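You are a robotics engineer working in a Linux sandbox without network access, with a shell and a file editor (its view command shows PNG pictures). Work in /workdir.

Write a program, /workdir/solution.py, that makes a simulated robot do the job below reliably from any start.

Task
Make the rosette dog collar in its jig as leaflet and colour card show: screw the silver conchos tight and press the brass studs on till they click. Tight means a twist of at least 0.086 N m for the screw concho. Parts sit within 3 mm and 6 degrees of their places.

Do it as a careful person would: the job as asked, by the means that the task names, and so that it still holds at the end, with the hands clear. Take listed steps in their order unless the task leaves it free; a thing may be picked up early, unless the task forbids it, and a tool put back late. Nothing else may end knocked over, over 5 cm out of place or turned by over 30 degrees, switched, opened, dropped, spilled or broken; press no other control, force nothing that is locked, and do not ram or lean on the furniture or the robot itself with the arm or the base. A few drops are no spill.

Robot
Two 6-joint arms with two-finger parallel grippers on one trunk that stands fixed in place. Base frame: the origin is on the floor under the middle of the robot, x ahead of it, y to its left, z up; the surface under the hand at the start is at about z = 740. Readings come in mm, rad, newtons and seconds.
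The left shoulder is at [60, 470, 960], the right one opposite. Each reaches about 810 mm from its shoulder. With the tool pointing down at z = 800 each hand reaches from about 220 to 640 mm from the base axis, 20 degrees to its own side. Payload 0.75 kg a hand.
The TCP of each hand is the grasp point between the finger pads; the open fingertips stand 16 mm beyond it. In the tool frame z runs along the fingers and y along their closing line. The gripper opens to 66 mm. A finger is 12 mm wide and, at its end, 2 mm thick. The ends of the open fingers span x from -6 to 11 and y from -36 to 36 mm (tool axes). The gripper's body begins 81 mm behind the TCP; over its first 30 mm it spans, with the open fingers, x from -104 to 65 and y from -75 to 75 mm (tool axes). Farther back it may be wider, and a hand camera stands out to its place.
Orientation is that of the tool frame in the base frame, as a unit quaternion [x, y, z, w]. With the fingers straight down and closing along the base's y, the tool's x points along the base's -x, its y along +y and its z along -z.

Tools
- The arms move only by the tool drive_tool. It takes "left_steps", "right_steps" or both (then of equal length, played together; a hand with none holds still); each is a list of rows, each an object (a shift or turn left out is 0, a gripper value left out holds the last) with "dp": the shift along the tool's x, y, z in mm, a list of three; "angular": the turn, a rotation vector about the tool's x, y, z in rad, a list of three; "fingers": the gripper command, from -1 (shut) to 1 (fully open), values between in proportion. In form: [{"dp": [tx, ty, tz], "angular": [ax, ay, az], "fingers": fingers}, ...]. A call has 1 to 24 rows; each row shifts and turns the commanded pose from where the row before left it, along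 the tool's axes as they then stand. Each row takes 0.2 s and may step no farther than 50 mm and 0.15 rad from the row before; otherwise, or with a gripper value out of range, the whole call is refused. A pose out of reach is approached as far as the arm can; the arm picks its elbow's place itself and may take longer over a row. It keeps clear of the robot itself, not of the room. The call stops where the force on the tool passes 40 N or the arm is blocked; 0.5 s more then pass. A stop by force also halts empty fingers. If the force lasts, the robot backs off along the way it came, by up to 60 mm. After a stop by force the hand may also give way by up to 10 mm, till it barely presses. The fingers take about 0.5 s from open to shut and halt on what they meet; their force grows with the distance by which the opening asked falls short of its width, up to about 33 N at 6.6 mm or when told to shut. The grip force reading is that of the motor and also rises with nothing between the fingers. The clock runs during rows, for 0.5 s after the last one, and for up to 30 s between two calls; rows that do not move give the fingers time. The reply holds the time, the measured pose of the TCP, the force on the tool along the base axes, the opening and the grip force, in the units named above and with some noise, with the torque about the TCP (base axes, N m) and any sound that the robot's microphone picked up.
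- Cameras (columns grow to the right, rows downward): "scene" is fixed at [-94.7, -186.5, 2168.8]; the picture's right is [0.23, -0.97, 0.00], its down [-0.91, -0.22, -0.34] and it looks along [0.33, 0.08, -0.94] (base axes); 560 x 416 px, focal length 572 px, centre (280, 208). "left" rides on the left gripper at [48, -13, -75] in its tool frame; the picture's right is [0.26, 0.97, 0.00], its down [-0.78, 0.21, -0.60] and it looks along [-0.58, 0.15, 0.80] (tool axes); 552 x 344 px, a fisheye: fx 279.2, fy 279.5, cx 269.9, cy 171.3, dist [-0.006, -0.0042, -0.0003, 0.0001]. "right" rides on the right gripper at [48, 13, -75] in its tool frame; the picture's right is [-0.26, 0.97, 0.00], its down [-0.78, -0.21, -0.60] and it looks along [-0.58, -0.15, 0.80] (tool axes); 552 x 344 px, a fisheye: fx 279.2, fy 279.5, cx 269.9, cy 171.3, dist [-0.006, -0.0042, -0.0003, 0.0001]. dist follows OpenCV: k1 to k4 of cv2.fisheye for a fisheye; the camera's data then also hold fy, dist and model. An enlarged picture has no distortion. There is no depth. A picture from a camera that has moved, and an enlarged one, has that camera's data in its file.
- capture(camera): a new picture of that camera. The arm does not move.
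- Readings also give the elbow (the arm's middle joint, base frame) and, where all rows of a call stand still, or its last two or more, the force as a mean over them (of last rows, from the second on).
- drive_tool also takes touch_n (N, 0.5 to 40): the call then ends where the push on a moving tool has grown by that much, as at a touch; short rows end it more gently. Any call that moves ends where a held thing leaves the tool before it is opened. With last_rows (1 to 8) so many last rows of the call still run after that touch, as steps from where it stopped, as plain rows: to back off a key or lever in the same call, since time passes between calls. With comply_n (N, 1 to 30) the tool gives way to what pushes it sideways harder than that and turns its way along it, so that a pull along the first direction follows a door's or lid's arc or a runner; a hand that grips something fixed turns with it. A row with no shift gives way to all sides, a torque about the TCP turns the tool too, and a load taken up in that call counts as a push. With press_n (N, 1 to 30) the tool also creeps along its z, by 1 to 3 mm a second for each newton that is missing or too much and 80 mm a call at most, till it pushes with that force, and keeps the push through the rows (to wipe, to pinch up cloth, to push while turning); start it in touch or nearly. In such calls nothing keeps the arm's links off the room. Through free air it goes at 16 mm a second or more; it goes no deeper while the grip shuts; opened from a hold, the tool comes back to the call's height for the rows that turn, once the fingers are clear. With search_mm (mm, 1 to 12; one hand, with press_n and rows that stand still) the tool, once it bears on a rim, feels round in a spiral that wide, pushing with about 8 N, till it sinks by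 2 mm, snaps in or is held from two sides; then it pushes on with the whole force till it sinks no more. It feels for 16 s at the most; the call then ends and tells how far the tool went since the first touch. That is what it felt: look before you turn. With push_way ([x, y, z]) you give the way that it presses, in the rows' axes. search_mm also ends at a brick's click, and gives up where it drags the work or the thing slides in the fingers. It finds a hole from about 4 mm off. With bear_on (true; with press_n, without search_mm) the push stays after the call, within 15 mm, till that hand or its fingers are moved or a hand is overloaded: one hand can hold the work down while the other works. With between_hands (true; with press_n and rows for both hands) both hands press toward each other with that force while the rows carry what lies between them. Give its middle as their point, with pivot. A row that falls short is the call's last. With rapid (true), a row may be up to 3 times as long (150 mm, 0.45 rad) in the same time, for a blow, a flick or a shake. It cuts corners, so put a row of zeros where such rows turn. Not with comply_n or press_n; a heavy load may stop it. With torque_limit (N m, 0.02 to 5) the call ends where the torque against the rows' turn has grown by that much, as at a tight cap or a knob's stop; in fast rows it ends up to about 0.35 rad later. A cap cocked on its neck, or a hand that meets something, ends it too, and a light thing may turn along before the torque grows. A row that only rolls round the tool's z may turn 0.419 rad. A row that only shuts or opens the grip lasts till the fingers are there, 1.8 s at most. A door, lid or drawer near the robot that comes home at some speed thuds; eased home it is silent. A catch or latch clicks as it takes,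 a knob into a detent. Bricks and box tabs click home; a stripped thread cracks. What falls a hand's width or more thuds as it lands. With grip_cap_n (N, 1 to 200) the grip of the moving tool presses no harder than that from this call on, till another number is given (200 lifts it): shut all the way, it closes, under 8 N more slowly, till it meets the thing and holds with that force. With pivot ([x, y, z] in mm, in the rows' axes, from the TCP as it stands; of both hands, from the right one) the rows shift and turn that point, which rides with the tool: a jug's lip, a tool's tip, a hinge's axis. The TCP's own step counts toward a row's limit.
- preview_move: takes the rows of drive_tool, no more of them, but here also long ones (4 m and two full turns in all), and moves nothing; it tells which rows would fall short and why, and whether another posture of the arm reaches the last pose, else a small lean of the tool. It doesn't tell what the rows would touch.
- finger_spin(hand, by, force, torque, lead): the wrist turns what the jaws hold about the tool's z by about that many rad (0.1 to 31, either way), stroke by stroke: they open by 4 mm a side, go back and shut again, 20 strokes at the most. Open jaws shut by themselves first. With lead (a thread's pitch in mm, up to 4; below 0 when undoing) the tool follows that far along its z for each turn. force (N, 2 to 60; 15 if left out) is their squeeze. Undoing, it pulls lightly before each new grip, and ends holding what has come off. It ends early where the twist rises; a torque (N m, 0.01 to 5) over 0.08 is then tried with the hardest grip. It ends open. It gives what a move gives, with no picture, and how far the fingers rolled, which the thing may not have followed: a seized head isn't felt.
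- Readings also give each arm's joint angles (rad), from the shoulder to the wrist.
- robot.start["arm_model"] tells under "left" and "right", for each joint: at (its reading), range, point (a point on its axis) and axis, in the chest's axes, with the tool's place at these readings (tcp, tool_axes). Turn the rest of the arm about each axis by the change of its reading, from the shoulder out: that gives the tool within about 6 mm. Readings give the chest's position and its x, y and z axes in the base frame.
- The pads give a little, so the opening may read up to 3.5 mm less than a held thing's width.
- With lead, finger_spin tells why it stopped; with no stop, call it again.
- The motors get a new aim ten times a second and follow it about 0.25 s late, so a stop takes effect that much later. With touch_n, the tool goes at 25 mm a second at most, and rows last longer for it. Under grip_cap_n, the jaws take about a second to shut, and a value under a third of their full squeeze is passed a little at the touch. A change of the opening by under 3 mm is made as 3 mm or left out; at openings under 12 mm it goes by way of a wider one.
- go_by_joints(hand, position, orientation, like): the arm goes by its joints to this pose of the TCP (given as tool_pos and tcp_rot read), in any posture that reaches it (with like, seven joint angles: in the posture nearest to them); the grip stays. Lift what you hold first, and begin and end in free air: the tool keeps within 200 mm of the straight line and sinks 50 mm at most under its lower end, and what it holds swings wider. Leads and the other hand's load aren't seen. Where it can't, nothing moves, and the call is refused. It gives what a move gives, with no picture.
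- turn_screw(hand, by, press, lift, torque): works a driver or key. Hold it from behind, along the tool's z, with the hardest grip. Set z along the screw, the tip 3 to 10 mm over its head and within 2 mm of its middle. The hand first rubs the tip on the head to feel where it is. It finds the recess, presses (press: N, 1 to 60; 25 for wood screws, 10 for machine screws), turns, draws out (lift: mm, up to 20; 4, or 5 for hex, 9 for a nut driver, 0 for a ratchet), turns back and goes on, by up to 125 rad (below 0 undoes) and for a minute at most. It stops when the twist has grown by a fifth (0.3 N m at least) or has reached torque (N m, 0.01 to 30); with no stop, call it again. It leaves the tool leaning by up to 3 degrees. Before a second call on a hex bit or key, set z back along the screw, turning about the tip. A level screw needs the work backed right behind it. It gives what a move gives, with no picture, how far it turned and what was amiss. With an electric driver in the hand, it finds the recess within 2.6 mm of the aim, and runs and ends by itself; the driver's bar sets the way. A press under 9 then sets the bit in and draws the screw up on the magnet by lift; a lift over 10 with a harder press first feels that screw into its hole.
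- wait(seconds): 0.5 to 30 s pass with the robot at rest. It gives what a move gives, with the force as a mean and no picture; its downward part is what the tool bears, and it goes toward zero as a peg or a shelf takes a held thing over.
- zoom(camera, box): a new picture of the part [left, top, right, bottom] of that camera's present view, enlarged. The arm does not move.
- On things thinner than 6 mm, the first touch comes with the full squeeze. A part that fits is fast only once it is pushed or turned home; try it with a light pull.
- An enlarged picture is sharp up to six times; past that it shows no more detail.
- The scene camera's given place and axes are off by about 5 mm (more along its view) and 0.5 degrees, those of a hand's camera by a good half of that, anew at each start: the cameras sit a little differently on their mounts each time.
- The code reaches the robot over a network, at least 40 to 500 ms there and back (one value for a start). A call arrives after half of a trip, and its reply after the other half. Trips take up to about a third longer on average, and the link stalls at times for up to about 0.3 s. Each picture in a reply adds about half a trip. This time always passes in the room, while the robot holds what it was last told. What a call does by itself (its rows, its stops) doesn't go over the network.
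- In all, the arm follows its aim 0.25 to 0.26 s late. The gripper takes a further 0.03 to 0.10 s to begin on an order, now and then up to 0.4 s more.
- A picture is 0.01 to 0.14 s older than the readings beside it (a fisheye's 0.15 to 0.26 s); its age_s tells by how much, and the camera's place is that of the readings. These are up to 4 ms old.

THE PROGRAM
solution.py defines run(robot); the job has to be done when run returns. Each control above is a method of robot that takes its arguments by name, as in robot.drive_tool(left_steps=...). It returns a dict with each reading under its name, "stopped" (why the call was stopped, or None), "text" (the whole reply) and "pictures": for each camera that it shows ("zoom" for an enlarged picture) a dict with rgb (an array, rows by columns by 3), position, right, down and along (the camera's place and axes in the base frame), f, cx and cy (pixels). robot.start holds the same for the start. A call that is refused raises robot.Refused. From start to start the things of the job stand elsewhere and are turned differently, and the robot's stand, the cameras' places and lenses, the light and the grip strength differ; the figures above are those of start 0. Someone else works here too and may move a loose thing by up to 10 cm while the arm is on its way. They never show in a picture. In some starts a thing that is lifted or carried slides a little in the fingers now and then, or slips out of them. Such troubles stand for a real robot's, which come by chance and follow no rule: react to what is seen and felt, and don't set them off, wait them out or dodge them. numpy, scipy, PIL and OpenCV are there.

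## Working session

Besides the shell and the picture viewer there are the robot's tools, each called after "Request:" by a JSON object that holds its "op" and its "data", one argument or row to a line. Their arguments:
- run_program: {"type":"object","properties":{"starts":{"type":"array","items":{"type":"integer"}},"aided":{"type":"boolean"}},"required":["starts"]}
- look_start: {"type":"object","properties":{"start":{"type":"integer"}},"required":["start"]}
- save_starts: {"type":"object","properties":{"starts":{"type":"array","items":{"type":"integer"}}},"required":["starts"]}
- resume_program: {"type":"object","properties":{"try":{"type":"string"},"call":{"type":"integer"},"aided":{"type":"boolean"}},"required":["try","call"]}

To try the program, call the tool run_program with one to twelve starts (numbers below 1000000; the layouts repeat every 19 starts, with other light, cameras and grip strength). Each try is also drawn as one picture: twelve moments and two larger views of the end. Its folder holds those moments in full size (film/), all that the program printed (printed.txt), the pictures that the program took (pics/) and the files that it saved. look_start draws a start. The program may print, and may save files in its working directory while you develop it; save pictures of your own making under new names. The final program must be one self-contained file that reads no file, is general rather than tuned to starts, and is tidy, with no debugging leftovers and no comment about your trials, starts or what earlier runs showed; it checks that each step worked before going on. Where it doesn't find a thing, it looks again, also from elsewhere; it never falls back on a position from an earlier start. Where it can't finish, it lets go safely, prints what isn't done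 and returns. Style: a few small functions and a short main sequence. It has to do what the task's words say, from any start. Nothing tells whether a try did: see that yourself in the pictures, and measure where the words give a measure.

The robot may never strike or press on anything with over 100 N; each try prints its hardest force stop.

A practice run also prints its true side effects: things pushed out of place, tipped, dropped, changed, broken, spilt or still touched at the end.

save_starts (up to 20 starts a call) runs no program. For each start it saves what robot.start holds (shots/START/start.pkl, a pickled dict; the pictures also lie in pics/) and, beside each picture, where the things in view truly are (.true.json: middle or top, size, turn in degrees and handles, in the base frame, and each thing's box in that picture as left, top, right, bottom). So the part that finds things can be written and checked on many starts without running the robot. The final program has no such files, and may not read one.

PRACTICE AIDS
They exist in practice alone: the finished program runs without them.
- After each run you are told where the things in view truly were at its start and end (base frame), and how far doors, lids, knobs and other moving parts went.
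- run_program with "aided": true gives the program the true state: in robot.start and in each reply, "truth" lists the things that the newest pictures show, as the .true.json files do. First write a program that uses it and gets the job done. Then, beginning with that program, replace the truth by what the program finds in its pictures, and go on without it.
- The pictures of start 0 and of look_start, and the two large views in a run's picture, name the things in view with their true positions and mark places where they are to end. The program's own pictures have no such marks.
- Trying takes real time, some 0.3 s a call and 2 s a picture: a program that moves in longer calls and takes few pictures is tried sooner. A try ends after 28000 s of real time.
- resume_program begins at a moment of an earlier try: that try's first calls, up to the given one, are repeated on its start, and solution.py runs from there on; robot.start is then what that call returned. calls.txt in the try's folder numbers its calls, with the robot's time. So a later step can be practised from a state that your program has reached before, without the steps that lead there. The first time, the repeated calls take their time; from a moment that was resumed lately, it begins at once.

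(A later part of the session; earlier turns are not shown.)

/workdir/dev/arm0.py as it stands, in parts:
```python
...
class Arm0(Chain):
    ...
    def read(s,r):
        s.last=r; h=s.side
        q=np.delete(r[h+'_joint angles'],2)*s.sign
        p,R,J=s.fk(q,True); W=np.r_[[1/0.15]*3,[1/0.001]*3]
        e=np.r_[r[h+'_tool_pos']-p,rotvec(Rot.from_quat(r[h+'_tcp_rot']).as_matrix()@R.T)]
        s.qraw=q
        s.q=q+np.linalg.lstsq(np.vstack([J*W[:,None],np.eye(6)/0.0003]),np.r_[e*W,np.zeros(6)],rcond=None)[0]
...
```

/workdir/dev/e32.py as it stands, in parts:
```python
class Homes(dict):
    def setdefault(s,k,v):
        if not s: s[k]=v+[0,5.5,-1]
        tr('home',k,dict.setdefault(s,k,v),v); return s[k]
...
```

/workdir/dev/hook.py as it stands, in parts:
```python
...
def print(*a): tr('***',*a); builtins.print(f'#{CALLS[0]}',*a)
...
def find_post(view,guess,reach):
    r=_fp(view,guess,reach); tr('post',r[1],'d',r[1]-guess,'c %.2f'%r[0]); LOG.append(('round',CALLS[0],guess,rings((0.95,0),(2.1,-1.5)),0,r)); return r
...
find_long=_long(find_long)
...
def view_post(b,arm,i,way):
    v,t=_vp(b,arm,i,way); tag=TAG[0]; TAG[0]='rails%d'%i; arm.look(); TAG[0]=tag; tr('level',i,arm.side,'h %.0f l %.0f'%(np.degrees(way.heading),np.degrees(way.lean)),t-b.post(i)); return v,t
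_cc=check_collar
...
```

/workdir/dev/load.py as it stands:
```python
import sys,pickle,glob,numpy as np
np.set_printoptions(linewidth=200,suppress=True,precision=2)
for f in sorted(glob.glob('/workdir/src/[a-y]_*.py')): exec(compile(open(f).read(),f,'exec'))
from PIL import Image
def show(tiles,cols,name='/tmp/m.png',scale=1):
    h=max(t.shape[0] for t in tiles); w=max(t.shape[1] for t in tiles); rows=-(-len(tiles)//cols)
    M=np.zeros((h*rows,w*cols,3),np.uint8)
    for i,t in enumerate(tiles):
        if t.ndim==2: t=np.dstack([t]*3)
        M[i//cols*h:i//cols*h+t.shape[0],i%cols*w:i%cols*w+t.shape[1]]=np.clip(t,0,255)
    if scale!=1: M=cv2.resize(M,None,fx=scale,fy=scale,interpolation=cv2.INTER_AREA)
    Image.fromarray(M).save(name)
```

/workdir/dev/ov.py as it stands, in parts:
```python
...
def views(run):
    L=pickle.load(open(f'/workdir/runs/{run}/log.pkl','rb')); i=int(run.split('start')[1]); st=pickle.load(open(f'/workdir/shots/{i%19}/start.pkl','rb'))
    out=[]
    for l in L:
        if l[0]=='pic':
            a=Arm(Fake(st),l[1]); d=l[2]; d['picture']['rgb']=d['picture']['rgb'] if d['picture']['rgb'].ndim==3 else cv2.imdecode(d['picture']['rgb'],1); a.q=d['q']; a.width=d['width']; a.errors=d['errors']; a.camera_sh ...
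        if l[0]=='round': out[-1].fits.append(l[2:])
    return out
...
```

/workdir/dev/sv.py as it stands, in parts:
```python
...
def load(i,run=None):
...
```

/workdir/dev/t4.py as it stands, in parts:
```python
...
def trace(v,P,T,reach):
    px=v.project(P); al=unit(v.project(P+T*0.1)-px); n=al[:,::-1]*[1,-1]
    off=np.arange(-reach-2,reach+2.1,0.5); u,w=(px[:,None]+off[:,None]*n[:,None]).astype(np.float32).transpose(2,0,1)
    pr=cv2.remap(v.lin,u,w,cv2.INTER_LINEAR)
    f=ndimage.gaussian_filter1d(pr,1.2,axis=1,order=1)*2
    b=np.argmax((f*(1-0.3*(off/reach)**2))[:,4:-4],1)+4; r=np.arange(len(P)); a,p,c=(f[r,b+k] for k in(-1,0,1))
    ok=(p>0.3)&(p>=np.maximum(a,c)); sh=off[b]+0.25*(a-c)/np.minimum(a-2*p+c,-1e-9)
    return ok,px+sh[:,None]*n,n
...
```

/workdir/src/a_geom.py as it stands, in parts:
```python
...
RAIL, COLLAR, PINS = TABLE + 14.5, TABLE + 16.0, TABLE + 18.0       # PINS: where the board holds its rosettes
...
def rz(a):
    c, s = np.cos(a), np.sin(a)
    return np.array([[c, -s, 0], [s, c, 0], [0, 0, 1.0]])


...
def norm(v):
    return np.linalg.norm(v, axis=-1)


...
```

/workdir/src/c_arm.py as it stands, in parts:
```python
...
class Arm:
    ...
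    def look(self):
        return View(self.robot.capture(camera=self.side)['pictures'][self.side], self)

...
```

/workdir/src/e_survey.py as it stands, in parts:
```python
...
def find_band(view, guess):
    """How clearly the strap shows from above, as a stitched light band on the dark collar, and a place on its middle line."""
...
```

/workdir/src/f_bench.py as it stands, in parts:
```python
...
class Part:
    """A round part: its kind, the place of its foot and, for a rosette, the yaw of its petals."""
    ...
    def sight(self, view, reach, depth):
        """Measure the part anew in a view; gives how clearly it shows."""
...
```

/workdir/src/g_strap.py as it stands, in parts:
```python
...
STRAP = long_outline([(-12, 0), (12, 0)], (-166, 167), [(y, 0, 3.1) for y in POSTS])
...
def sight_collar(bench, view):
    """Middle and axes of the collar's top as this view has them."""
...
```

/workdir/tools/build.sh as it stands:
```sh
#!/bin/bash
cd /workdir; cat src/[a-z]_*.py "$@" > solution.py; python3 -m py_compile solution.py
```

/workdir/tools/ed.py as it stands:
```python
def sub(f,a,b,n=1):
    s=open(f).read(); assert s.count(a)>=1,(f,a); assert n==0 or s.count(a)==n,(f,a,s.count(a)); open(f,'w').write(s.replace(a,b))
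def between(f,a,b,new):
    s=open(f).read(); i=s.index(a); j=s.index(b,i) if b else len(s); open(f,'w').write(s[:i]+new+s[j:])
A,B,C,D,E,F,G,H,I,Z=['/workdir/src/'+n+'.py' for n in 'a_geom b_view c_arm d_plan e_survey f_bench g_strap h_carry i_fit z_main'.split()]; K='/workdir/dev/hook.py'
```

```bash
cd /workdir; cat > dev/t58.py <<'E'
exec(open('/workdir/dev/ov.py').read().split("if __name__")[0])
import re,time
rng=np.random.default_rng(0)
vec=lambda s:np.array(s.split(),float)
class Bn: pass
for run in sys.argv[1:]:
    V=views(run); by={}
    for v in V: by.setdefault(v.call,v)
    T=open(f'/workdir/runs/{run}/trace.txt').read().splitlines()
    st=dict(post=0,band=0,long=0,stud=0); bad=[]
    for v in V:
        for g,o,yaw,(c,p) in v.fits:
            if len(o[0])==144 and o[0][0,0]<1 and c>0.5:
                for reach,d in (((6,11),[rng.uniform(-2,2),rng.choice([-9,9]),0]),((11,11),[rng.choice([-9,9]),rng.choice([-9,9]),0])):
                    c2,p2=find_post(v,p+d,reach); st['post']+=1
                    if norm(p2-p)>0.4: bad.append(('post',v.call,c,c2,p2-p))
                if 'stud' in v.tag or 'large' in v.tag:
                    foot=np.r_[g[:2],COLLAR+4]; c1,p1=find_band(v,foot)
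                    for dx in(-10,10):
                        c2,p2=find_band(v,foot+[dx,0,0]); st['band']+=1
                        if norm((p2-p1)*[1,0,.3])>0.5 or c2<0.75: bad.append(('band',v.call,c1,c2,p2-p1))
    print(run,st,*bad,sep='\n  ' if bad else ' ')
E
(python3 dev/t58.py 052_start88 052_start60 052_start71 052_start74 046_start69 > /tmp/a.txt 2>&1 &) ; python3 dev/t58.py 052_start62 052_start64 049_start57 046_start54 045_start52 > /tmp/b.txt 2>&1; sleep 5; cat /tmp/a.txt /tmp/b.txt
```

```text
052_start88
  {'post': 2, 'band': 0, 'long': 0, 'stud': 0}
  ('post', 105, np.float64(0.6696999142750557), np.float64(0.3180228834045963), array([0.63, 0.03, 0.  ]))
  ('post', 105, np.float64(0.6696999142750557), np.float64(0.3181387141074292), array([0.63, 0.03, 0.  ]))
052_start60
  {'post': 30, 'band': 0, 'long': 0, 'stud': 0}
  ('post', 100, np.float64(0.7107520608069438), np.float64(0.386273789894808), array([ 0.5 , -0.54,  0.  ]))
  ('post', 100, np.float64(0.7107520608069438), np.float64(0.38588201067981587), array([ 0.52, -0.55,  0.  ]))
  ('post', 134, np.float64(0.7885642839569891), np.float64(0.4981003636784417), array([ 0.76, -1.03,  0.  ]))
  ('post', 134, np.float64(0.7885642839569891), np.float64(0.4996343774030363), array([ 0.76, -1.01,  0.  ]))
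  ('post', 195, np.float64(0.7685396461573704), np.float64(0.16430725157260895), array([7.67, 8.5 , 0.  ]))
  ('post', 238, np.float64(0.8085763150790519), np.float64(0.7806799313777759), array([ 0.61, -0.31,  0.  ]))
  ('post', 238, np.float64(0.8085763150790519), np.float64(0.7819005187660328), array([ 0.6 , -0.28,  0.  ]))
  ('post', 331, np.float64(0.8463372541058954), np.float64(0.5255907049114765), array([-0.38,  0.42,  0.  ]))
  ('post', 331, np.float64(0.8463372541058954), np.float64(0.5252094302765435), array([-0.37,  0.43,  0.  ]))
  ('post', 366, np.float64(0.8673870798164139), np.float64(0.34379794170052236), array([-5.72,  9.97,  0.  ]))
  ('post', 366, np.float64(0.8673870798164139), np.float64(0.38888868043203056), array([-11.4 ,   0.27,   0.  ]))
  ('post', 635, np.float64(0.6735957254895575), np.float64(0.1914721429347992), array([-5.06, -9.44,  0.  ]))
  ('post', 635, np.float64(0.6735957254895575), np.float64(0.19629546999931335), array([-15.73, -11.66,   0.  ]))
  ('post', 980, np.float64(0.8815468292073616), np.float64(0.33353316321431026), array([-1.92, 10.61,  0.  ]))
  ('post', 980, np.float64(0.8815468292073616), np.float64(0.3318658297435948), array([-1.93, 10.65,  0.  ]))
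  ('post', 1322, np.float64(0.8441287970276594), np.float64(0.5082570092924703), array([ 0.46, -1.1 ,  0.  ]))
  ('post', 1322, np.float64(0.8441287970276594), np.float64(0.41799425135428825), array([10.28, 13.44,  0.  ]))
  ('post', 1355, np.float64(0.886684669006736), np.float64(0.5324389867425345), array([ 0.95, -1.02,  0.  ]))
  ('post', 1355, np.float64(0.886684669006736), np.float64(0.5327179546052967), array([ 0.94, -1.01,  0.  ]))
  ('post', 1397, np.float64(0.8276782718846474), np.float64(0.21999173648141918), array([-10.03,  13.1 ,   0.  ]))
  ('post', 1431, np.float64(0.8805240315881919), np.float64(0.5239110184914395), array([ 0.58, -0.  ,  0.  ]))
  ('post', 1431, np.float64(0.8805240315881919), np.float64(0.5236059762969093), array([ 0.6, -0. ,  0. ]))
  ('post', 1470, np.float64(0.8686039454488587), np.float64(0.15043582022190094), array([-5.89, -9.76,  0.  ]))
  ('post', 1470, np.float64(0.8686039454488587), np.float64(0.16100202176032918), array([-18.51,  -0.58,   0.  ]))
  ('post', 1505, np.float64(0.8146155493263718), np.float64(0.12585978209972382), array([ 6.67, 10.82,  0.  ]))
  ('post', 1505, np.float64(0.8146155493263718), np.float64(0.22522824402475783), array([  9.72, -14.25,   0.  ]))
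052_start71
  {'post': 30, 'band': 0, 'long': 0, 'stud': 0}
  ('post', 128, np.float64(0.8455862397850351), np.float64(0.5305324295405665), array([ 0.51, -0.76,  0.  ]))
  ('post', 128, np.float64(0.8455862397850351), np.float64(0.5316360580710652), array([ 0.53, -0.75,  0.  ]))
  ('post', 166, np.float64(0.6603294639698938), np.float64(0.44935420923002095), array([ 0.92, -0.78,  0.  ]))
  ('post', 166, np.float64(0.6603294639698938), np.float64(0.44915554153336323), array([ 0.94, -0.78,  0.  ]))
  ('post', 206, np.float64(0.8195770411934096), np.float64(0.7748313645945821), array([ 0.29, -0.56,  0.  ]))
  ('post', 206, np.float64(0.8195770411934096), np.float64(0.7749327909679178), array([ 0.28, -0.56,  0.  ]))
  ('post', 242, np.float64(0.7615392318551141), np.float64(0.5836088466418023), array([-0.51, -0.48,  0.  ]))
  ('post', 242, np.float64(0.7615392318551141), np.float64(0.587920777782216), array([-0.57, -0.49,  0.  ]))
  ('post', 273, np.float64(0.7114298105306363), np.float64(0.6284226012062111), array([0.4 , 0.16, 0.  ]))
  ('post', 273, np.float64(0.7114298105306363), np.float64(0.6295675493034354), array([0.39, 0.19, 0.  ]))
  ('post', 332, np.float64(0.8142240166195551), np.float64(0.39620424614987904), array([-5.55,  9.82,  0.  ]))
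  ('post', 332, np.float64(0.8142240166195551), np.float64(0.39610898061901434), array([-5.55,  9.82,  0.  ]))
  ('post', 616, np.float64(0.6604833509901321), np.float64(0.39981327817915857), array([ 0.15, 11.61,  0.  ]))
  ('post', 616, np.float64(0.6604833509901321), np.float64(0.25099992752075195), array([ 14.49, -18.24,   0.  ]))
  ('post', 926, np.float64(0.8581670128036707), np.float64(0.34527215489121243), array([-2.97, 10.51,  0.  ]))
  ('post', 926, np.float64(0.8581670128036707), np.float64(0.4045403631423786), array([-7.73,  7.49,  0.  ]))
  ('post', 1207, np.float64(0.8014335704536457), np.float64(0.5162816021139289), array([-0.05, -1.21,  0.  ]))
  ('post', 1207, np.float64(0.8014335704536457), np.float64(0.5150403203111646), array([-0.06, -1.21,  0.  ]))
  ('post', 1266, np.float64(0.8211650916148383), np.float64(0.5531699100886093), array([ 0.4 , -0.58,  0.  ]))
  ('post', 1266, np.float64(0.8211650916148383), np.float64(0.5535746897578008), array([ 0.41, -0.56,  0.  ]))
  ('post', 1303, np.float64(0.8083809759623071), np.float64(0.5544180378553424), array([-0.11, -0.73,  0.  ]))
  ('post', 1303, np.float64(0.8083809759623071), np.float64(0.5565973849251065), array([-0.1 , -0.74,  0.  ]))
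  ('post', 1347, np.float64(0.8231911830806937), np.float64(0.49256327017583396), array([-0.22, -0.37,  0.  ]))
  ('post', 1347, np.float64(0.8231911830806937), np.float64(0.4923057452367026), array([-0.24, -0.37,  0.  ]))
052_start74
  {'post': 30, 'band': 0, 'long': 0, 'stud': 0}
  ('post', 102, np.float64(0.6931570715246753), np.float64(0.36852722653254466), array([ 1.24, -0.05,  0.  ]))
  ('post', 204, np.float64(0.7503080066940291), np.float64(0.5507663725382205), array([-0.22,  0.62,  0.  ]))
  ('post', 204, np.float64(0.7503080066940291), np.float64(0.551068934396326), array([-0.21,  0.61,  0.  ]))
  ('post', 246, np.float64(0.8759956017176687), np.float64(0.7731889335354893), array([ 0.41, -0.24,  0.  ]))
  ('post', 246, np.float64(0.8759956017176687), np.float64(0.7731270712225573), array([ 0.41, -0.24,  0.  ]))
  ('post', 291, np.float64(0.7924975084413517), np.float64(0.44862004237317915), array([0.48, 0.5 , 0.  ]))
  ('post', 291, np.float64(0.7924975084413517), np.float64(0.4489684791956444), array([0.49, 0.53, 0.  ]))
  ('post', 358, np.float64(0.8311953412057083), np.float64(0.6537808676364301), array([-0.54,  0.55,  0.  ]))
  ('post', 358, np.float64(0.8311953412057083), np.float64(0.653669544959965), array([-0.52,  0.55,  0.  ]))
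  ('post', 393, np.float64(0.8379980406843188), np.float64(0.14570315182209015), array([-2.27, -6.3 ,  0.  ]))
  ('post', 393, np.float64(0.8379980406843188), np.float64(0.3486943586210036), array([-5.72,  9.6 ,  0.  ]))
  ('post', 676, np.float64(0.6943064507393195), np.float64(0.21692474545865287), array([ 7.57, -8.66,  0.  ]))
  ('post', 676, np.float64(0.6943064507393195), np.float64(0.3565754182366031), array([-9.24,  5.38,  0.  ]))
  ('post', 1006, np.float64(0.850288323458852), np.float64(0.31388058679842873), array([ 1.7 , 11.27,  0.  ]))
  ('post', 1006, np.float64(0.850288323458852), np.float64(0.32101526755889515), array([-8.34, 17.37,  0.  ]))
  ('post', 1312, np.float64(0.9163314176797703), np.float64(0.4347183823925877), array([ 0.54, -1.18,  0.  ]))
  ('post', 1312, np.float64(0.9163314176797703), np.float64(0.39892204540534737), array([-10.05,  12.99,   0.  ]))
  ('post', 1347, np.float64(0.9189984530624618), np.float64(0.5514851413589912), array([ 0.42, -0.38,  0.  ]))
  ('post', 1347, np.float64(0.9189984530624618), np.float64(0.5513618850864355), array([ 0.43, -0.38,  0.  ]))
  ('post', 1387, np.float64(0.8325027906631974), np.float64(0.5605610528666499), array([ 0.44, -0.07,  0.  ]))
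  ('post', 1387, np.float64(0.8325027906631974), np.float64(0.5598401112727223), array([ 0.44, -0.07,  0.  ]))
  ('post', 1475, np.float64(0.8591807079226692), np.float64(0.3020269546046874), array([-0.16, -0.78,  0.  ]))
  ('post', 1475, np.float64(0.8591807079226692), np.float64(0.3019715951077158), array([-0.21, -0.78,  0.  ]))
  ('post', 1515, np.float64(0.8879877873639903), np.float64(0.5087372240250325), array([ 0.31, -0.34,  0.  ]))
  ('post', 1515, np.float64(0.8879877873639903), np.float64(0.25492188334465027), array([-16.29,   6.82,   0.  ]))
046_start69
  {'post': 38, 'band': 0, 'long': 0, 'stud': 0}
  ('post', 100, np.float64(0.6675552202908579), np.float64(0.35760845627509286), array([-0.12,  0.93,  0.  ]))
  ('post', 100, np.float64(0.6675552202908579), np.float64(0.35863095385447574), array([-0.12,  0.93,  0.  ]))
  ('post', 134, np.float64(0.6321838451444601), np.float64(0.37140090717829627), array([1.03, 0.88, 0.  ]))
  ('post', 134, np.float64(0.6321838451444601), np.float64(0.3704699159878867), array([1.04, 0.88, 0.  ]))
  ('post', 166, np.float64(0.6343986899614049), np.float64(0.10867827066294755), array([3.07, 2.37, 0.  ]))
  ('post', 166, np.float64(0.6343986899614049), np.float64(0.32115335390492117), array([-10.02,  -4.87,   0.  ]))
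  ('post', 201, np.float64(0.8418386379215419), np.float64(0.7851696061572573), array([0.39, 0.25, 0.  ]))
  ('post', 201, np.float64(0.8418386379215419), np.float64(0.785574920374239), array([0.38, 0.24, 0.  ]))
  ('post', 235, np.float64(0.7499076241048983), np.float64(0.5970108161975489), array([ 1.43, -0.11,  0.  ]))
  ('post', 235, np.float64(0.7499076241048983), np.float64(0.5964226388832641), array([ 1.44, -0.1 ,  0.  ]))
  ('post', 270, np.float64(0.7381602672695022), np.float64(0.5794702386111015), array([0.53, 0.19, 0.  ]))
  ('post', 270, np.float64(0.7381602672695022), np.float64(0.5795396717278967), array([0.54, 0.2 , 0.  ]))
  ('post', 303, np.float64(0.7505182256047962), np.float64(0.41136418064411406), array([ 0.38, 10.81,  0.  ]))
  ('post', 303, np.float64(0.7505182256047962), np.float64(0.4123279773083757), array([10.43,  5.26,  0.  ]))
  ('post', 503, np.float64(0.6658240711752383), np.float64(0.5075402768586653), array([0.16, 0.55, 0.  ]))
  ('post', 503, np.float64(0.6658240711752383), np.float64(0.506590988280677), array([0.19, 0.57, 0.  ]))
  ('post', 764, np.float64(0.8163544929887725), np.float64(0.4517664287965941), array([1.32, 0.79, 0.  ]))
  ('post', 764, np.float64(0.8163544929887725), np.float64(0.3326366097746124), array([ 1.25, 11.  ,  0.  ]))
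  ('post', 1030, np.float64(0.790386747081085), np.float64(0.553416824825542), array([ 0.76, -1.04,  0.  ]))
  ('post', 1030, np.float64(0.790386747081085), np.float64(0.5514680214698896), array([ 0.72, -1.04,  0.  ]))
  ('post', 1108, np.float64(0.8364529625066204), np.float64(0.6357200000684657), array([ 0.69, -0.15,  0.  ]))
  ('post', 1108, np.float64(0.8364529625066204), np.float64(0.6345120260001278), array([ 0.71, -0.15,  0.  ]))
  ('post', 1159, np.float64(0.8603792075851953), np.float64(0.5317296333221623), array([ 0.78, -1.04,  0.  ]))
  ('post', 1159, np.float64(0.8603792075851953), np.float64(0.5336391945190142), array([ 0.78, -1.04,  0.  ]))
  ('post', 1206, np.float64(0.8475708631577409), np.float64(0.6042614191974143), array([ 0.95, -0.48,  0.  ]))
  ('post', 1206, np.float64(0.8475708631577409), np.float64(0.5869991808814603), array([ 0.9 , -0.44,  0.  ]))
  ('post', 1253, np.float64(0.8404082216894664), np.float64(0.5733454834590861), array([ 1.54, -0.36,  0.  ]))
  ('post', 1253, np.float64(0.8404082216894664), np.float64(0.5703070860410299), array([ 1.5 , -0.33,  0.  ]))
  ('post', 1303, np.float64(0.8554836057795785), np.float64(0.5564750777306755), array([ 0.75, -0.55,  0.  ]))
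  ('post', 1303, np.float64(0.8554836057795785), np.float64(0.557039648657472), array([ 0.78, -0.5 ,  0.  ]))
  ('post', 1340, np.float64(0.8090318830105425), np.float64(0.5684300509543965), array([-0.49,  0.19,  0.  ]))
  ('post', 1340, np.float64(0.8090318830105425), np.float64(0.5686096540650158), array([-0.5 ,  0.19,  0.  ]))
  ('post', 1378, np.float64(0.8726076968367935), np.float64(0.6665868621157579), array([-0.11,  0.46,  0.  ]))
  ('post', 1378, np.float64(0.8726076968367935), np.float64(0.6640168163666045), array([-0.08,  0.45,  0.  ]))
  ('post', 1414, np.float64(0.8452546282118887), np.float64(0.5316759738537853), array([-0.25,  0.53,  0.  ]))
  ('post', 1414, np.float64(0.8452546282118887), np.float64(0.5346740899744516), array([-0.26,  0.54,  0.  ]))
052_start62
  {'post': 30, 'band': 0, 'long': 0, 'stud': 0}
  ('post', 102, np.float64(0.7299383332194922), np.float64(0.40635721679596726), array([-0.34,  0.32,  0.  ]))
  ('post', 138, np.float64(0.6725236787094175), np.float64(0.40230524101058907), array([-0.61,  1.54,  0.  ]))
  ('post', 138, np.float64(0.6725236787094175), np.float64(0.410519986787249), array([-0.6 ,  1.52,  0.  ]))
  ('post', 242, np.float64(0.7913349349201901), np.float64(0.7616644202324507), array([-0.16,  1.36,  0.  ]))
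  ('post', 242, np.float64(0.7913349349201901), np.float64(0.7595353865418221), array([-0.13,  1.4 ,  0.  ]))
  ('post', 282, np.float64(0.6817611067226683), np.float64(0.4734063351515656), array([0.32, 0.31, 0.  ]))
  ('post', 282, np.float64(0.6817611067226683), np.float64(0.18580488782725693), array([-12.75, -23.24,   0.  ]))
  ('post', 408, np.float64(0.7188934350425494), np.float64(0.37350717185762106), array([  0.37, -10.2 ,   0.  ]))
  ('post', 408, np.float64(0.7188934350425494), np.float64(0.469593437900105), array([  8.77, -16.86,   0.  ]))
  ('post', 665, np.float64(0.7108221920912181), np.float64(0.3568438838985106), array([-4.89, 10.57,  0.  ]))
  ('post', 665, np.float64(0.7108221920912181), np.float64(0.40310599689388205), array([-10.11,  -4.84,   0.  ]))
  ('post', 979, np.float64(0.8862907266560286), np.float64(0.4170398460778012), array([-4.1 , -9.98,  0.  ]))
  ('post', 979, np.float64(0.8862907266560286), np.float64(0.2112937569618225), array([-16.28, -17.13,   0.  ]))
  ('post', 1255, np.float64(0.8750216256736789), np.float64(0.6124267576855549), array([ 0.56, -0.24,  0.  ]))
  ('post', 1255, np.float64(0.8750216256736789), np.float64(0.6120580143491521), array([ 0.55, -0.25,  0.  ]))
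  ('post', 1295, np.float64(0.8133138406766733), np.float64(0.5575491729443849), array([0.42, 0.08, 0.  ]))
  ('post', 1333, np.float64(0.8630252403395052), np.float64(0.48481784466550937), array([0.33, 0.44, 0.  ]))
  ('post', 1333, np.float64(0.8630252403395052), np.float64(0.4814292108719034), array([0.38, 0.31, 0.  ]))
  ('post', 1372, np.float64(0.8075502773765769), np.float64(0.5334836065640545), array([0.62, 0.6 , 0.  ]))
  ('post', 1372, np.float64(0.8075502773765769), np.float64(0.5398408919329045), array([0.66, 0.55, 0.  ]))
  ('post', 1408, np.float64(0.80857267481347), np.float64(0.3401412544080311), array([-0.57,  1.37,  0.  ]))
  ('post', 1408, np.float64(0.80857267481347), np.float64(0.3388191911347413), array([-0.55,  1.35,  0.  ]))
  ('post', 1473, np.float64(0.8185787096780073), np.float64(0.24542398588257047), array([ -7.24, -13.55,   0.  ]))
  ('post', 1473, np.float64(0.8185787096780073), np.float64(0.4568558289342827), array([-0.04,  0.4 ,  0.  ]))
052_start64
  {'post': 30, 'band': 0, 'long': 0, 'stud': 0}
  ('post', 141, np.float64(0.7992745909687062), np.float64(0.5653032006234654), array([ 0.8 , -0.39,  0.  ]))
  ('post', 141, np.float64(0.7992745909687062), np.float64(0.5641276202134595), array([ 0.82, -0.38,  0.  ]))
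  ('post', 198, np.float64(0.8903553408905309), np.float64(0.4284671844890573), array([0.39, 0.39, 0.  ]))
  ('post', 198, np.float64(0.8903553408905309), np.float64(0.26025518774986267), array([15.01, -4.7 ,  0.  ]))
  ('post', 233, np.float64(0.8151108302752961), np.float64(0.7808313159238104), array([ 0.13, -0.53,  0.  ]))
  ('post', 233, np.float64(0.8151108302752961), np.float64(0.7827623180197243), array([ 0.12, -0.6 ,  0.  ]))
  ('post', 361, np.float64(0.7816117352184577), np.float64(0.34518616698517324), array([-5.27, 10.31,  0.  ]))
  ('post', 361, np.float64(0.7816117352184577), np.float64(0.24907124042510986), array([15.51, -4.12,  0.  ]))
  ('post', 626, np.float64(0.6924488304083007), np.float64(0.3474924723967454), array([ 1.64, 12.48,  0.  ]))
  ('post', 626, np.float64(0.6924488304083007), np.float64(0.3474553296631183), array([ 1.64, 12.48,  0.  ]))
  ('post', 908, np.float64(0.8873348032129327), np.float64(0.40287629369918854), array([-4.79,  9.79,  0.  ]))
  ('post', 908, np.float64(0.8873348032129327), np.float64(0.2682211309201928), array([  9.33, -15.72,   0.  ]))
  ('post', 1166, np.float64(0.8703640664288843), np.float64(0.4925836990230501), array([1.22, 0.68, 0.  ]))
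  ('post', 1166, np.float64(0.8703640664288843), np.float64(0.4877202178119077), array([1.2 , 0.68, 0.  ]))
  ('post', 1230, np.float64(0.8365833040386323), np.float64(0.5257694726558162), array([0.12, 0.67, 0.  ]))
  ('post', 1230, np.float64(0.8365833040386323), np.float64(0.5267232344831138), array([0.13, 0.66, 0.  ]))
  ('post', 1290, np.float64(0.7897158846106282), np.float64(0.3895486233779561), array([-0.4 ,  0.28,  0.  ]))
  ('post', 1290, np.float64(0.7897158846106282), np.float64(0.16274171125937245), array([-17.44,  17.17,   0.  ]))
  ('post', 1404, np.float64(0.722268798253401), np.float64(0.11606047761772353), array([-5.  ,  0.45,  0.  ]))
  ('post', 1404, np.float64(0.722268798253401), np.float64(0.1648757748615921), array([ 10.19, -13.42,   0.  ]))
  ('post', 1498, np.float64(0.7465252768934327), np.float64(0.24623584605487142), array([-10.61, -11.9 ,   0.  ]))
049_start57
  {'post': 34, 'band': 0, 'long': 0, 'stud': 0}
  ('post', 98, np.float64(0.667624435881895), np.float64(0.12854973679164042), array([ 5.68, 16.95,  0.  ]))
  ('post', 98, np.float64(0.667624435881895), np.float64(0.27309636801848447), array([ 12.28, -21.74,   0.  ]))
  ('post', 190, np.float64(0.7625894946027935), np.float64(0.5702570719935107), array([0.04, 0.72, 0.  ]))
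  ('post', 190, np.float64(0.7625894946027935), np.float64(0.5704981061891243), array([0.08, 0.72, 0.  ]))
  ('post', 234, np.float64(0.6956035670012506), np.float64(0.8272603695840942), array([-0.23,  0.45,  0.  ]))
  ('post', 234, np.float64(0.6956035670012506), np.float64(0.8271604324774604), array([-0.22,  0.45,  0.  ]))
  ('post', 283, np.float64(0.7937308136964041), np.float64(0.7436308142611241), array([ 0.4 , -0.07,  0.  ]))
  ('post', 316, np.float64(0.7432111820535061), np.float64(0.48502688930951077), array([0.63, 0.29, 0.  ]))
  ('post', 316, np.float64(0.7432111820535061), np.float64(0.4842377801408204), array([0.63, 0.31, 0.  ]))
  ('post', 375, np.float64(0.844158231185608), np.float64(0.6666858004123575), array([-0.16,  0.61,  0.  ]))
  ('post', 375, np.float64(0.844158231185608), np.float64(0.6670898250431825), array([-0.17,  0.6 ,  0.  ]))
  ('post', 391, np.float64(0.8546115535384813), np.float64(0.6757563366298129), array([-0.11,  0.39,  0.  ]))
  ('post', 391, np.float64(0.8546115535384813), np.float64(0.6748455046471911), array([-0.13,  0.42,  0.  ]))
  ('post', 427, np.float64(0.6293775552235517), np.float64(0.39733800159523264), array([ -1.32, -11.05,   0.  ]))
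  ('post', 427, np.float64(0.6293775552235517), np.float64(0.31674945862951365), array([-12.76,  12.45,   0.  ]))
  ('post', 626, np.float64(0.7384038501802103), np.float64(0.36373491639397676), array([-4.34, 10.18,  0.  ]))
  ('post', 626, np.float64(0.7384038501802103), np.float64(0.40702602028989787), array([-10.56,   0.6 ,   0.  ]))
  ('post', 898, np.float64(0.8962112529565704), np.float64(0.21070141292220312), array([  4.56, -16.06,   0.  ]))
  ('post', 898, np.float64(0.8962112529565704), np.float64(0.3742960038398074), array([-10.52,   0.06,   0.  ]))
  ('post', 1097, np.float64(0.8672699785188827), np.float64(0.4667868229104164), array([ 1.36, -0.85,  0.  ]))
  ('post', 1097, np.float64(0.8672699785188827), np.float64(0.46693261896241633), array([ 1.37, -0.85,  0.  ]))
  ('post', 1135, np.float64(0.8806182955382291), np.float64(0.5806911182590024), array([ 0.43, -0.38,  0.  ]))
  ('post', 1135, np.float64(0.8806182955382291), np.float64(0.5786542536615369), array([ 0.41, -0.39,  0.  ]))
  ('post', 1171, np.float64(0.8848450372833498), np.float64(0.6297702750985651), array([ 0.45, -0.03,  0.  ]))
  ('post', 1171, np.float64(0.8848450372833498), np.float64(0.6285376234665445), array([ 0.46, -0.02,  0.  ]))
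  ('post', 1248, np.float64(0.8677303358852914), np.float64(0.5464356316034473), array([ 0.59, -0.27,  0.  ]))
  ('post', 1248, np.float64(0.8677303358852914), np.float64(0.5472911316739486), array([ 0.59, -0.26,  0.  ]))
  ('post', 1286, np.float64(0.8118186598515336), np.float64(0.45706226338604106), array([ 0.93, -0.32,  0.  ]))
  ('post', 1286, np.float64(0.8118186598515336), np.float64(0.3893073177613725), array([ 10.5 , -14.29,   0.  ]))
046_start54
  {'post': 30, 'band': 0, 'long': 0, 'stud': 0}
  ('post', 99, np.float64(0.8166044118336333), np.float64(0.5260890319783877), array([ 1.17, -1.01,  0.  ]))
  ('post', 99, np.float64(0.8166044118336333), np.float64(0.5210346389855178), array([ 1.22, -1.03,  0.  ]))
  ('post', 135, np.float64(0.8204503480488217), np.float64(0.5905567986714144), array([ 0.95, -1.02,  0.  ]))
  ('post', 135, np.float64(0.8204503480488217), np.float64(0.5900547832502738), array([ 0.95, -1.04,  0.  ]))
  ('post', 171, np.float64(0.818481031205177), np.float64(0.5506741998702421), array([ 0.31, -0.96,  0.  ]))
  ('post', 171, np.float64(0.818481031205177), np.float64(0.5470942781808019), array([ 0.32, -1.  ,  0.  ]))
  ('post', 207, np.float64(0.8593267027365741), np.float64(0.7536677291978223), array([0.64, 0.04, 0.  ]))
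  ('post', 207, np.float64(0.8593267027365741), np.float64(0.7523743363708252), array([0.65, 0.02, 0.  ]))
  ('post', 242, np.float64(0.8792712259636015), np.float64(0.6084576730423346), array([ 0.05, -0.48,  0.  ]))
  ('post', 242, np.float64(0.8792712259636015), np.float64(0.6075815497483248), array([ 0.06, -0.51,  0.  ]))
  ('post', 278, np.float64(0.8919409697491826), np.float64(0.6704390653953382), array([ 0.46, -0.09,  0.  ]))
  ('post', 278, np.float64(0.8919409697491826), np.float64(0.6692711742878281), array([ 0.41, -0.09,  0.  ]))
  ('post', 316, np.float64(0.8594804859853729), np.float64(0.4490534750962718), array([0.36, 0.74, 0.  ]))
  ('post', 316, np.float64(0.8594804859853729), np.float64(0.4470570708337959), array([0.34, 0.72, 0.  ]))
  ('post', 460, np.float64(0.6899771880107012), np.float64(0.2151506245136261), array([-4.88, -7.82,  0.  ]))
  ('post', 460, np.float64(0.6899771880107012), np.float64(0.3919911161402899), array([ 7.37, 10.09,  0.  ]))
  ('post', 635, np.float64(0.883655069348865), np.float64(0.3758324668717338), array([-1.78, 10.07,  0.  ]))
  ('post', 635, np.float64(0.883655069348865), np.float64(0.35834690426440696), array([10.71,  1.47,  0.  ]))
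  ('post', 903, np.float64(0.8654924008659308), np.float64(0.46345341924225053), array([ 1.12, -1.33,  0.  ]))
  ('post', 903, np.float64(0.8654924008659308), np.float64(0.4629265533851725), array([ 1.07, -1.33,  0.  ]))
  ('post', 970, np.float64(0.819983902797269), np.float64(0.3745148764594358), array([-0.27,  0.56,  0.  ]))
  ('post', 970, np.float64(0.819983902797269), np.float64(0.19223320484161377), array([11.61,  5.63,  0.  ]))
  ('post', 1031, np.float64(0.8310105278107478), np.float64(0.44603705364035084), array([-0.08, -0.82,  0.  ]))
  ('post', 1031, np.float64(0.8310105278107478), np.float64(0.4461437579586063), array([-0.1 , -0.82,  0.  ]))
  ('post', 1087, np.float64(0.7897054412125222), np.float64(0.43560816324404417), array([ 0.44, -0.85,  0.  ]))
  ('post', 1087, np.float64(0.7897054412125222), np.float64(0.2632051110267639), array([ 16.15, -11.2 ,   0.  ]))
045_start52
  {'post': 32, 'band': 0, 'long': 0, 'stud': 0}
  ('post', 129, np.float64(0.8550009551776041), np.float64(0.4475810502395156), array([ 0.34, -0.71,  0.  ]))
  ('post', 129, np.float64(0.8550009551776041), np.float64(0.44659105526219567), array([ 0.35, -0.71,  0.  ]))
  ('post', 166, np.float64(0.6478118886516187), np.float64(0.1120230832366484), array([-5.41,  2.84,  0.  ]))
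  ('post', 166, np.float64(0.6478118886516187), np.float64(0.16074193238737006), array([-17.35,  -4.89,   0.  ]))
  ('post', 209, np.float64(0.827582655394992), np.float64(0.7631092955825655), array([ 0.55, -0.08,  0.  ]))
  ('post', 209, np.float64(0.827582655394992), np.float64(0.7629744802132157), array([ 0.55, -0.08,  0.  ]))
  ('post', 286, np.float64(0.7317636572281002), np.float64(0.5079764345700937), array([0.17, 0.77, 0.  ]))
  ('post', 286, np.float64(0.7317636572281002), np.float64(0.29054469834238705), array([-10.83,  17.24,   0.  ]))
  ('post', 357, np.float64(0.81736616669344), np.float64(0.3669745530131898), array([ 0.02, 11.57,  0.  ]))
  ('post', 357, np.float64(0.81736616669344), np.float64(0.38098194407100394), array([11.49, -0.04,  0.  ]))
  ('post', 538, np.float64(0.7269281685417253), np.float64(0.600725999754455), array([0.09, 0.54, 0.  ]))
  ('post', 538, np.float64(0.7269281685417253), np.float64(0.4057446505890405), array([-10.28,   6.59,   0.  ]))
  ('post', 846, np.float64(0.7725764036411049), np.float64(0.34513354367580323), array([ -1.55, -10.38,   0.  ]))
  ('post', 846, np.float64(0.7725764036411049), np.float64(0.20769014954566956), array([10.8,  4.4,  0. ]))
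  ('post', 903, np.float64(0.7778307054949223), np.float64(0.3468457640863726), array([-4.1 ,  9.78,  0.  ]))
  ('post', 903, np.float64(0.7778307054949223), np.float64(0.3327967556647393), array([10.31,  4.56,  0.  ]))
  ('post', 1083, np.float64(0.8760443755292552), np.float64(0.38886627291727494), array([ 0.46, -0.62,  0.  ]))
  ('post', 1083, np.float64(0.8760443755292552), np.float64(0.42674494518268713), array([-10.56,  13.69,   0.  ]))
  ('post', 1119, np.float64(0.9093727999915586), np.float64(0.34390587237068615), array([ 0.17, -1.08,  0.  ]))
  ('post', 1119, np.float64(0.9093727999915586), np.float64(0.3442300169049386), array([ 0.2 , -1.08,  0.  ]))
  ('post', 1156, np.float64(0.8691379465773656), np.float64(0.5192480307906251), array([0.76, 0.09, 0.  ]))
  ('post', 1156, np.float64(0.8691379465773656), np.float64(0.5200391055568643), array([0.76, 0.05, 0.  ]))
  ('post', 1228, np.float64(0.846018046938082), np.float64(0.46963634849229385), array([-0.16, -0.76,  0.  ]))
  ('post', 1228, np.float64(0.846018046938082), np.float64(0.46999307070698626), array([ 0.55, -0.33,  0.  ]))
  ('post', 1261, np.float64(0.8297639635703459), np.float64(0.6082675079661326), array([-0.07,  0.56,  0.  ]))
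  ('post', 1261, np.float64(0.8297639635703459), np.float64(0.608531745636804), array([-0.07,  0.55,  0.  ]))
```

```bash
cd /workdir; python3 - <<'E'
exec(open('/workdir/tools/ed.py').read())
sub(K,"tag=TAG[0]; TAG[0]='rails%d'%i; arm.look(); TAG[0]=tag; ","")
sub('/workdir/dev/t58.py',"""    for v in V:
        for g,o,yaw,(c,p) in v.fits:
""","""    for k,v0 in enumerate(V):
        for g,o,yaw,(c,p) in v0.fits:
            v=V[k-1] if v0.tag.startswith('rails') else v0
""")
sub('/workdir/dev/t58.py',"print(run,st,*bad,sep='\\n  ' if bad else ' ')","print(run,st,len(bad),*['%s %d %.2f %.2f %s'%b for b in bad[:4]],sep=' | ')")
E
(python3 dev/t58.py 052_start88 052_start60 052_start71 052_start74 046_start69 > /tmp/a.txt 2>&1 &) ; python3 dev/t58.py 052_start62 052_start64 049_start57 046_start54 045_start52 > /tmp/b.txt 2>&1; sleep 8; cat /tmp/a.txt /tmp/b.txt | cut -c1-330
```

```text
052_start88 | {'post': 2, 'band': 2, 'long': 0, 'stud': 0} | 0
052_start60 | {'post': 30, 'band': 18, 'long': 0, 'stud': 0} | 0
052_start71 | {'post': 30, 'band': 18, 'long': 0, 'stud': 0} | 0
052_start74 | {'post': 30, 'band': 18, 'long': 0, 'stud': 0} | 0
046_start69 | {'post': 38, 'band': 26, 'long': 0, 'stud': 0} | 0
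052_start62 | {'post': 30, 'band': 18, 'long': 0, 'stud': 0} | 0
052_start64 | {'post': 30, 'band': 18, 'long': 0, 'stud': 0} | 0
049_start57 | {'post': 34, 'band': 18, 'long': 0, 'stud': 0} | 0
046_start54 | {'post': 30, 'band': 18, 'long': 0, 'stud': 0} | 0
045_start52 | {'post': 32, 'band': 18, 'long': 0, 'stud': 0} | 0
```

```bash
cd /workdir; cat > dev/t59.py <<'E'
exec(open('/workdir/dev/ov.py').read().split("if __name__")[0])
import re,time,gzip
rng=np.random.default_rng(0)
vec=lambda s:np.array(s.split(),float)
class Bn: pass
for run in sys.argv[1:]:
    V=views(run); by={}
    for v in V: by.setdefault(v.call,v)
    T=open(f'/workdir/runs/{run}/trace.txt').read().splitlines()
    st=pickle.load(gzip.open(sorted(glob.glob(f'/workdir/runs/{run}/state*.pkl'),key=lambda p:int(p.split('state')[1][:-4]))[1])); jig=st['bench']['jig']
    out=[]
    l=[l for l in T if 'long jig' in l][0]; v=by[int(l.split()[0][1:])]; p=vec(re.findall(r'\[(.*?)\]',l)[0])
    for d in [(0,0),(8,7),(-8,7),(8,-7),(-8,-7)]:
        b=Bn(); b.jig=jig if d==(0,0) else p[:2]+d
        try: m,ax=sight_collar(b,v); out.append('%.1f'%norm((m-p)*[1,1,.5]))
        except Trouble: out.append('X')
    out.append('| strap')
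    l=[l for l in T if 'long strap' in l][0]; v=by[int(l.split()[0][1:])]; p=vec(re.findall(r'\[(.*?)\]',l)[0])
    best=max((find_long(v,STRAP,p,rz(a),3) for a in np.radians(np.arange(-90,90,3))),key=lambda r:r[2]); ax=best[1]
    for d in [(9,9),(-9,9),(9,-9),(-9,-9)]:
        m,a2,c=find_long(v,STRAP,best[0]+ax@[*d,2],ax@rz(0.015),11); out.append('%.1f/%.2f'%(norm((m-best[0])*[1,1,.5]),c))
    out.append('| stud'); w=0;n=0
    for k,v0 in enumerate(V):
        v=V[k-1] if v0.tag.startswith('rails') else v0
        if v0.tag.startswith('rails') and v0.fits and len(v0.fits[0][1][0])==72:
            g,o,yaw,(c,p)=v0.fits[0]
            for d in (-9,9):
                s=Part('stud',p+[1,d,0]); s.sight(v,10,4); s.sight(v,1,1.5); w=max(w,norm(s.place-p)); n+=1
    out.append('%d %.1f'%(n,w))
    if run.endswith('88'):
        for k,v in enumerate(V):
            if v.tag=='large red rosette' and not v.fisheye:
                foot=np.r_[jig,COLLAR+4]; c,p=find_band(v,foot); out.append('%.2f %s'%(c,p-foot)); break
    print(run,*out)
E
(python3 dev/t59.py 052_start88 052_start60 052_start71 052_start74 046_start69 052_start73 > /tmp/a.txt 2>&1 &) ; python3 dev/t59.py 052_start62 052_start64 049_start57 046_start54 045_start52 045_start50 049_start66 > /tmp/b.txt 2>&1; sleep 8; cat /tmp/a.txt /tmp/b.txt | cut -c1-330 | tail -20
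```

```text
052_start88 0.1 0.2 0.1 3.5 3.5 | strap 0.2/0.83 0.1/0.82 0.5/0.88 0.6/0.88 | stud 0 0.0 0.93 [ 7.03 -0.   -3.6 ]
052_start60 0.3 0.2 0.2 0.2 0.3 | strap 0.1/0.81 0.0/0.86 0.2/0.88 0.1/0.84 | stud 0 0.0
052_start71 0.1 0.1 0.0 0.6 0.7 | strap 0.0/0.91 0.1/0.89 0.1/0.88 0.0/0.91 | stud 10 0.5
052_start74 0.1 0.1 0.1 0.1 0.0 | strap 0.1/0.81 0.1/0.87 0.1/0.90 0.0/0.84 | stud 0 0.0
046_start69 0.4 0.4 0.4 0.4 0.5 | strap 0.1/0.85 0.1/0.82 0.2/0.90 0.2/0.91 | stud 0 0.0
052_start73 0.1 0.1 0.1 0.4 0.1 | strap 0.2/0.86 0.0/0.85 0.2/0.84 0.1/0.87 | stud 0 0.0
052_start62 0.4 0.9 0.3 0.3 0.3 | strap 0.0/0.91 0.0/0.91 0.1/0.90 0.1/0.88 | stud 0 0.0
052_start64 0.0 0.0 0.0 0.1 0.1 | strap 0.1/0.84 0.0/0.87 0.2/0.87 0.1/0.85 | stud 14 0.4
049_start57 0.1 0.1 0.1 0.1 0.1 | strap 0.1/0.86 0.1/0.90 0.0/0.90 0.1/0.88 | stud 0 0.0
046_start54 0.1 0.1 0.1 0.7 0.1 | strap 0.2/0.91 0.1/0.90 0.2/0.88 0.1/0.91 | stud 10 1.0
045_start52 0.1 0.1 0.3 0.1 0.3 | strap 0.0/0.88 0.1/0.87 0.0/0.81 0.0/0.85 | stud 0 0.0
045_start50 0.2 0.2 0.1 0.8 0.8 | strap 0.1/0.90 0.1/0.88 0.1/0.91 0.1/0.91 | stud 0 0.0
049_start66 0.3 0.4 0.1 0.8 0.3 | strap 0.1/0.90 0.2/0.88 0.1/0.91 0.2/0.91 | stud 4 0.1
```

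```bash
cd /workdir; tools/build.sh dev/hook.py; cp -r src bak/src_053; df -h /workdir | tail -1
```

```text
/dev/vda        252G  9.9G   72G  13% /
```

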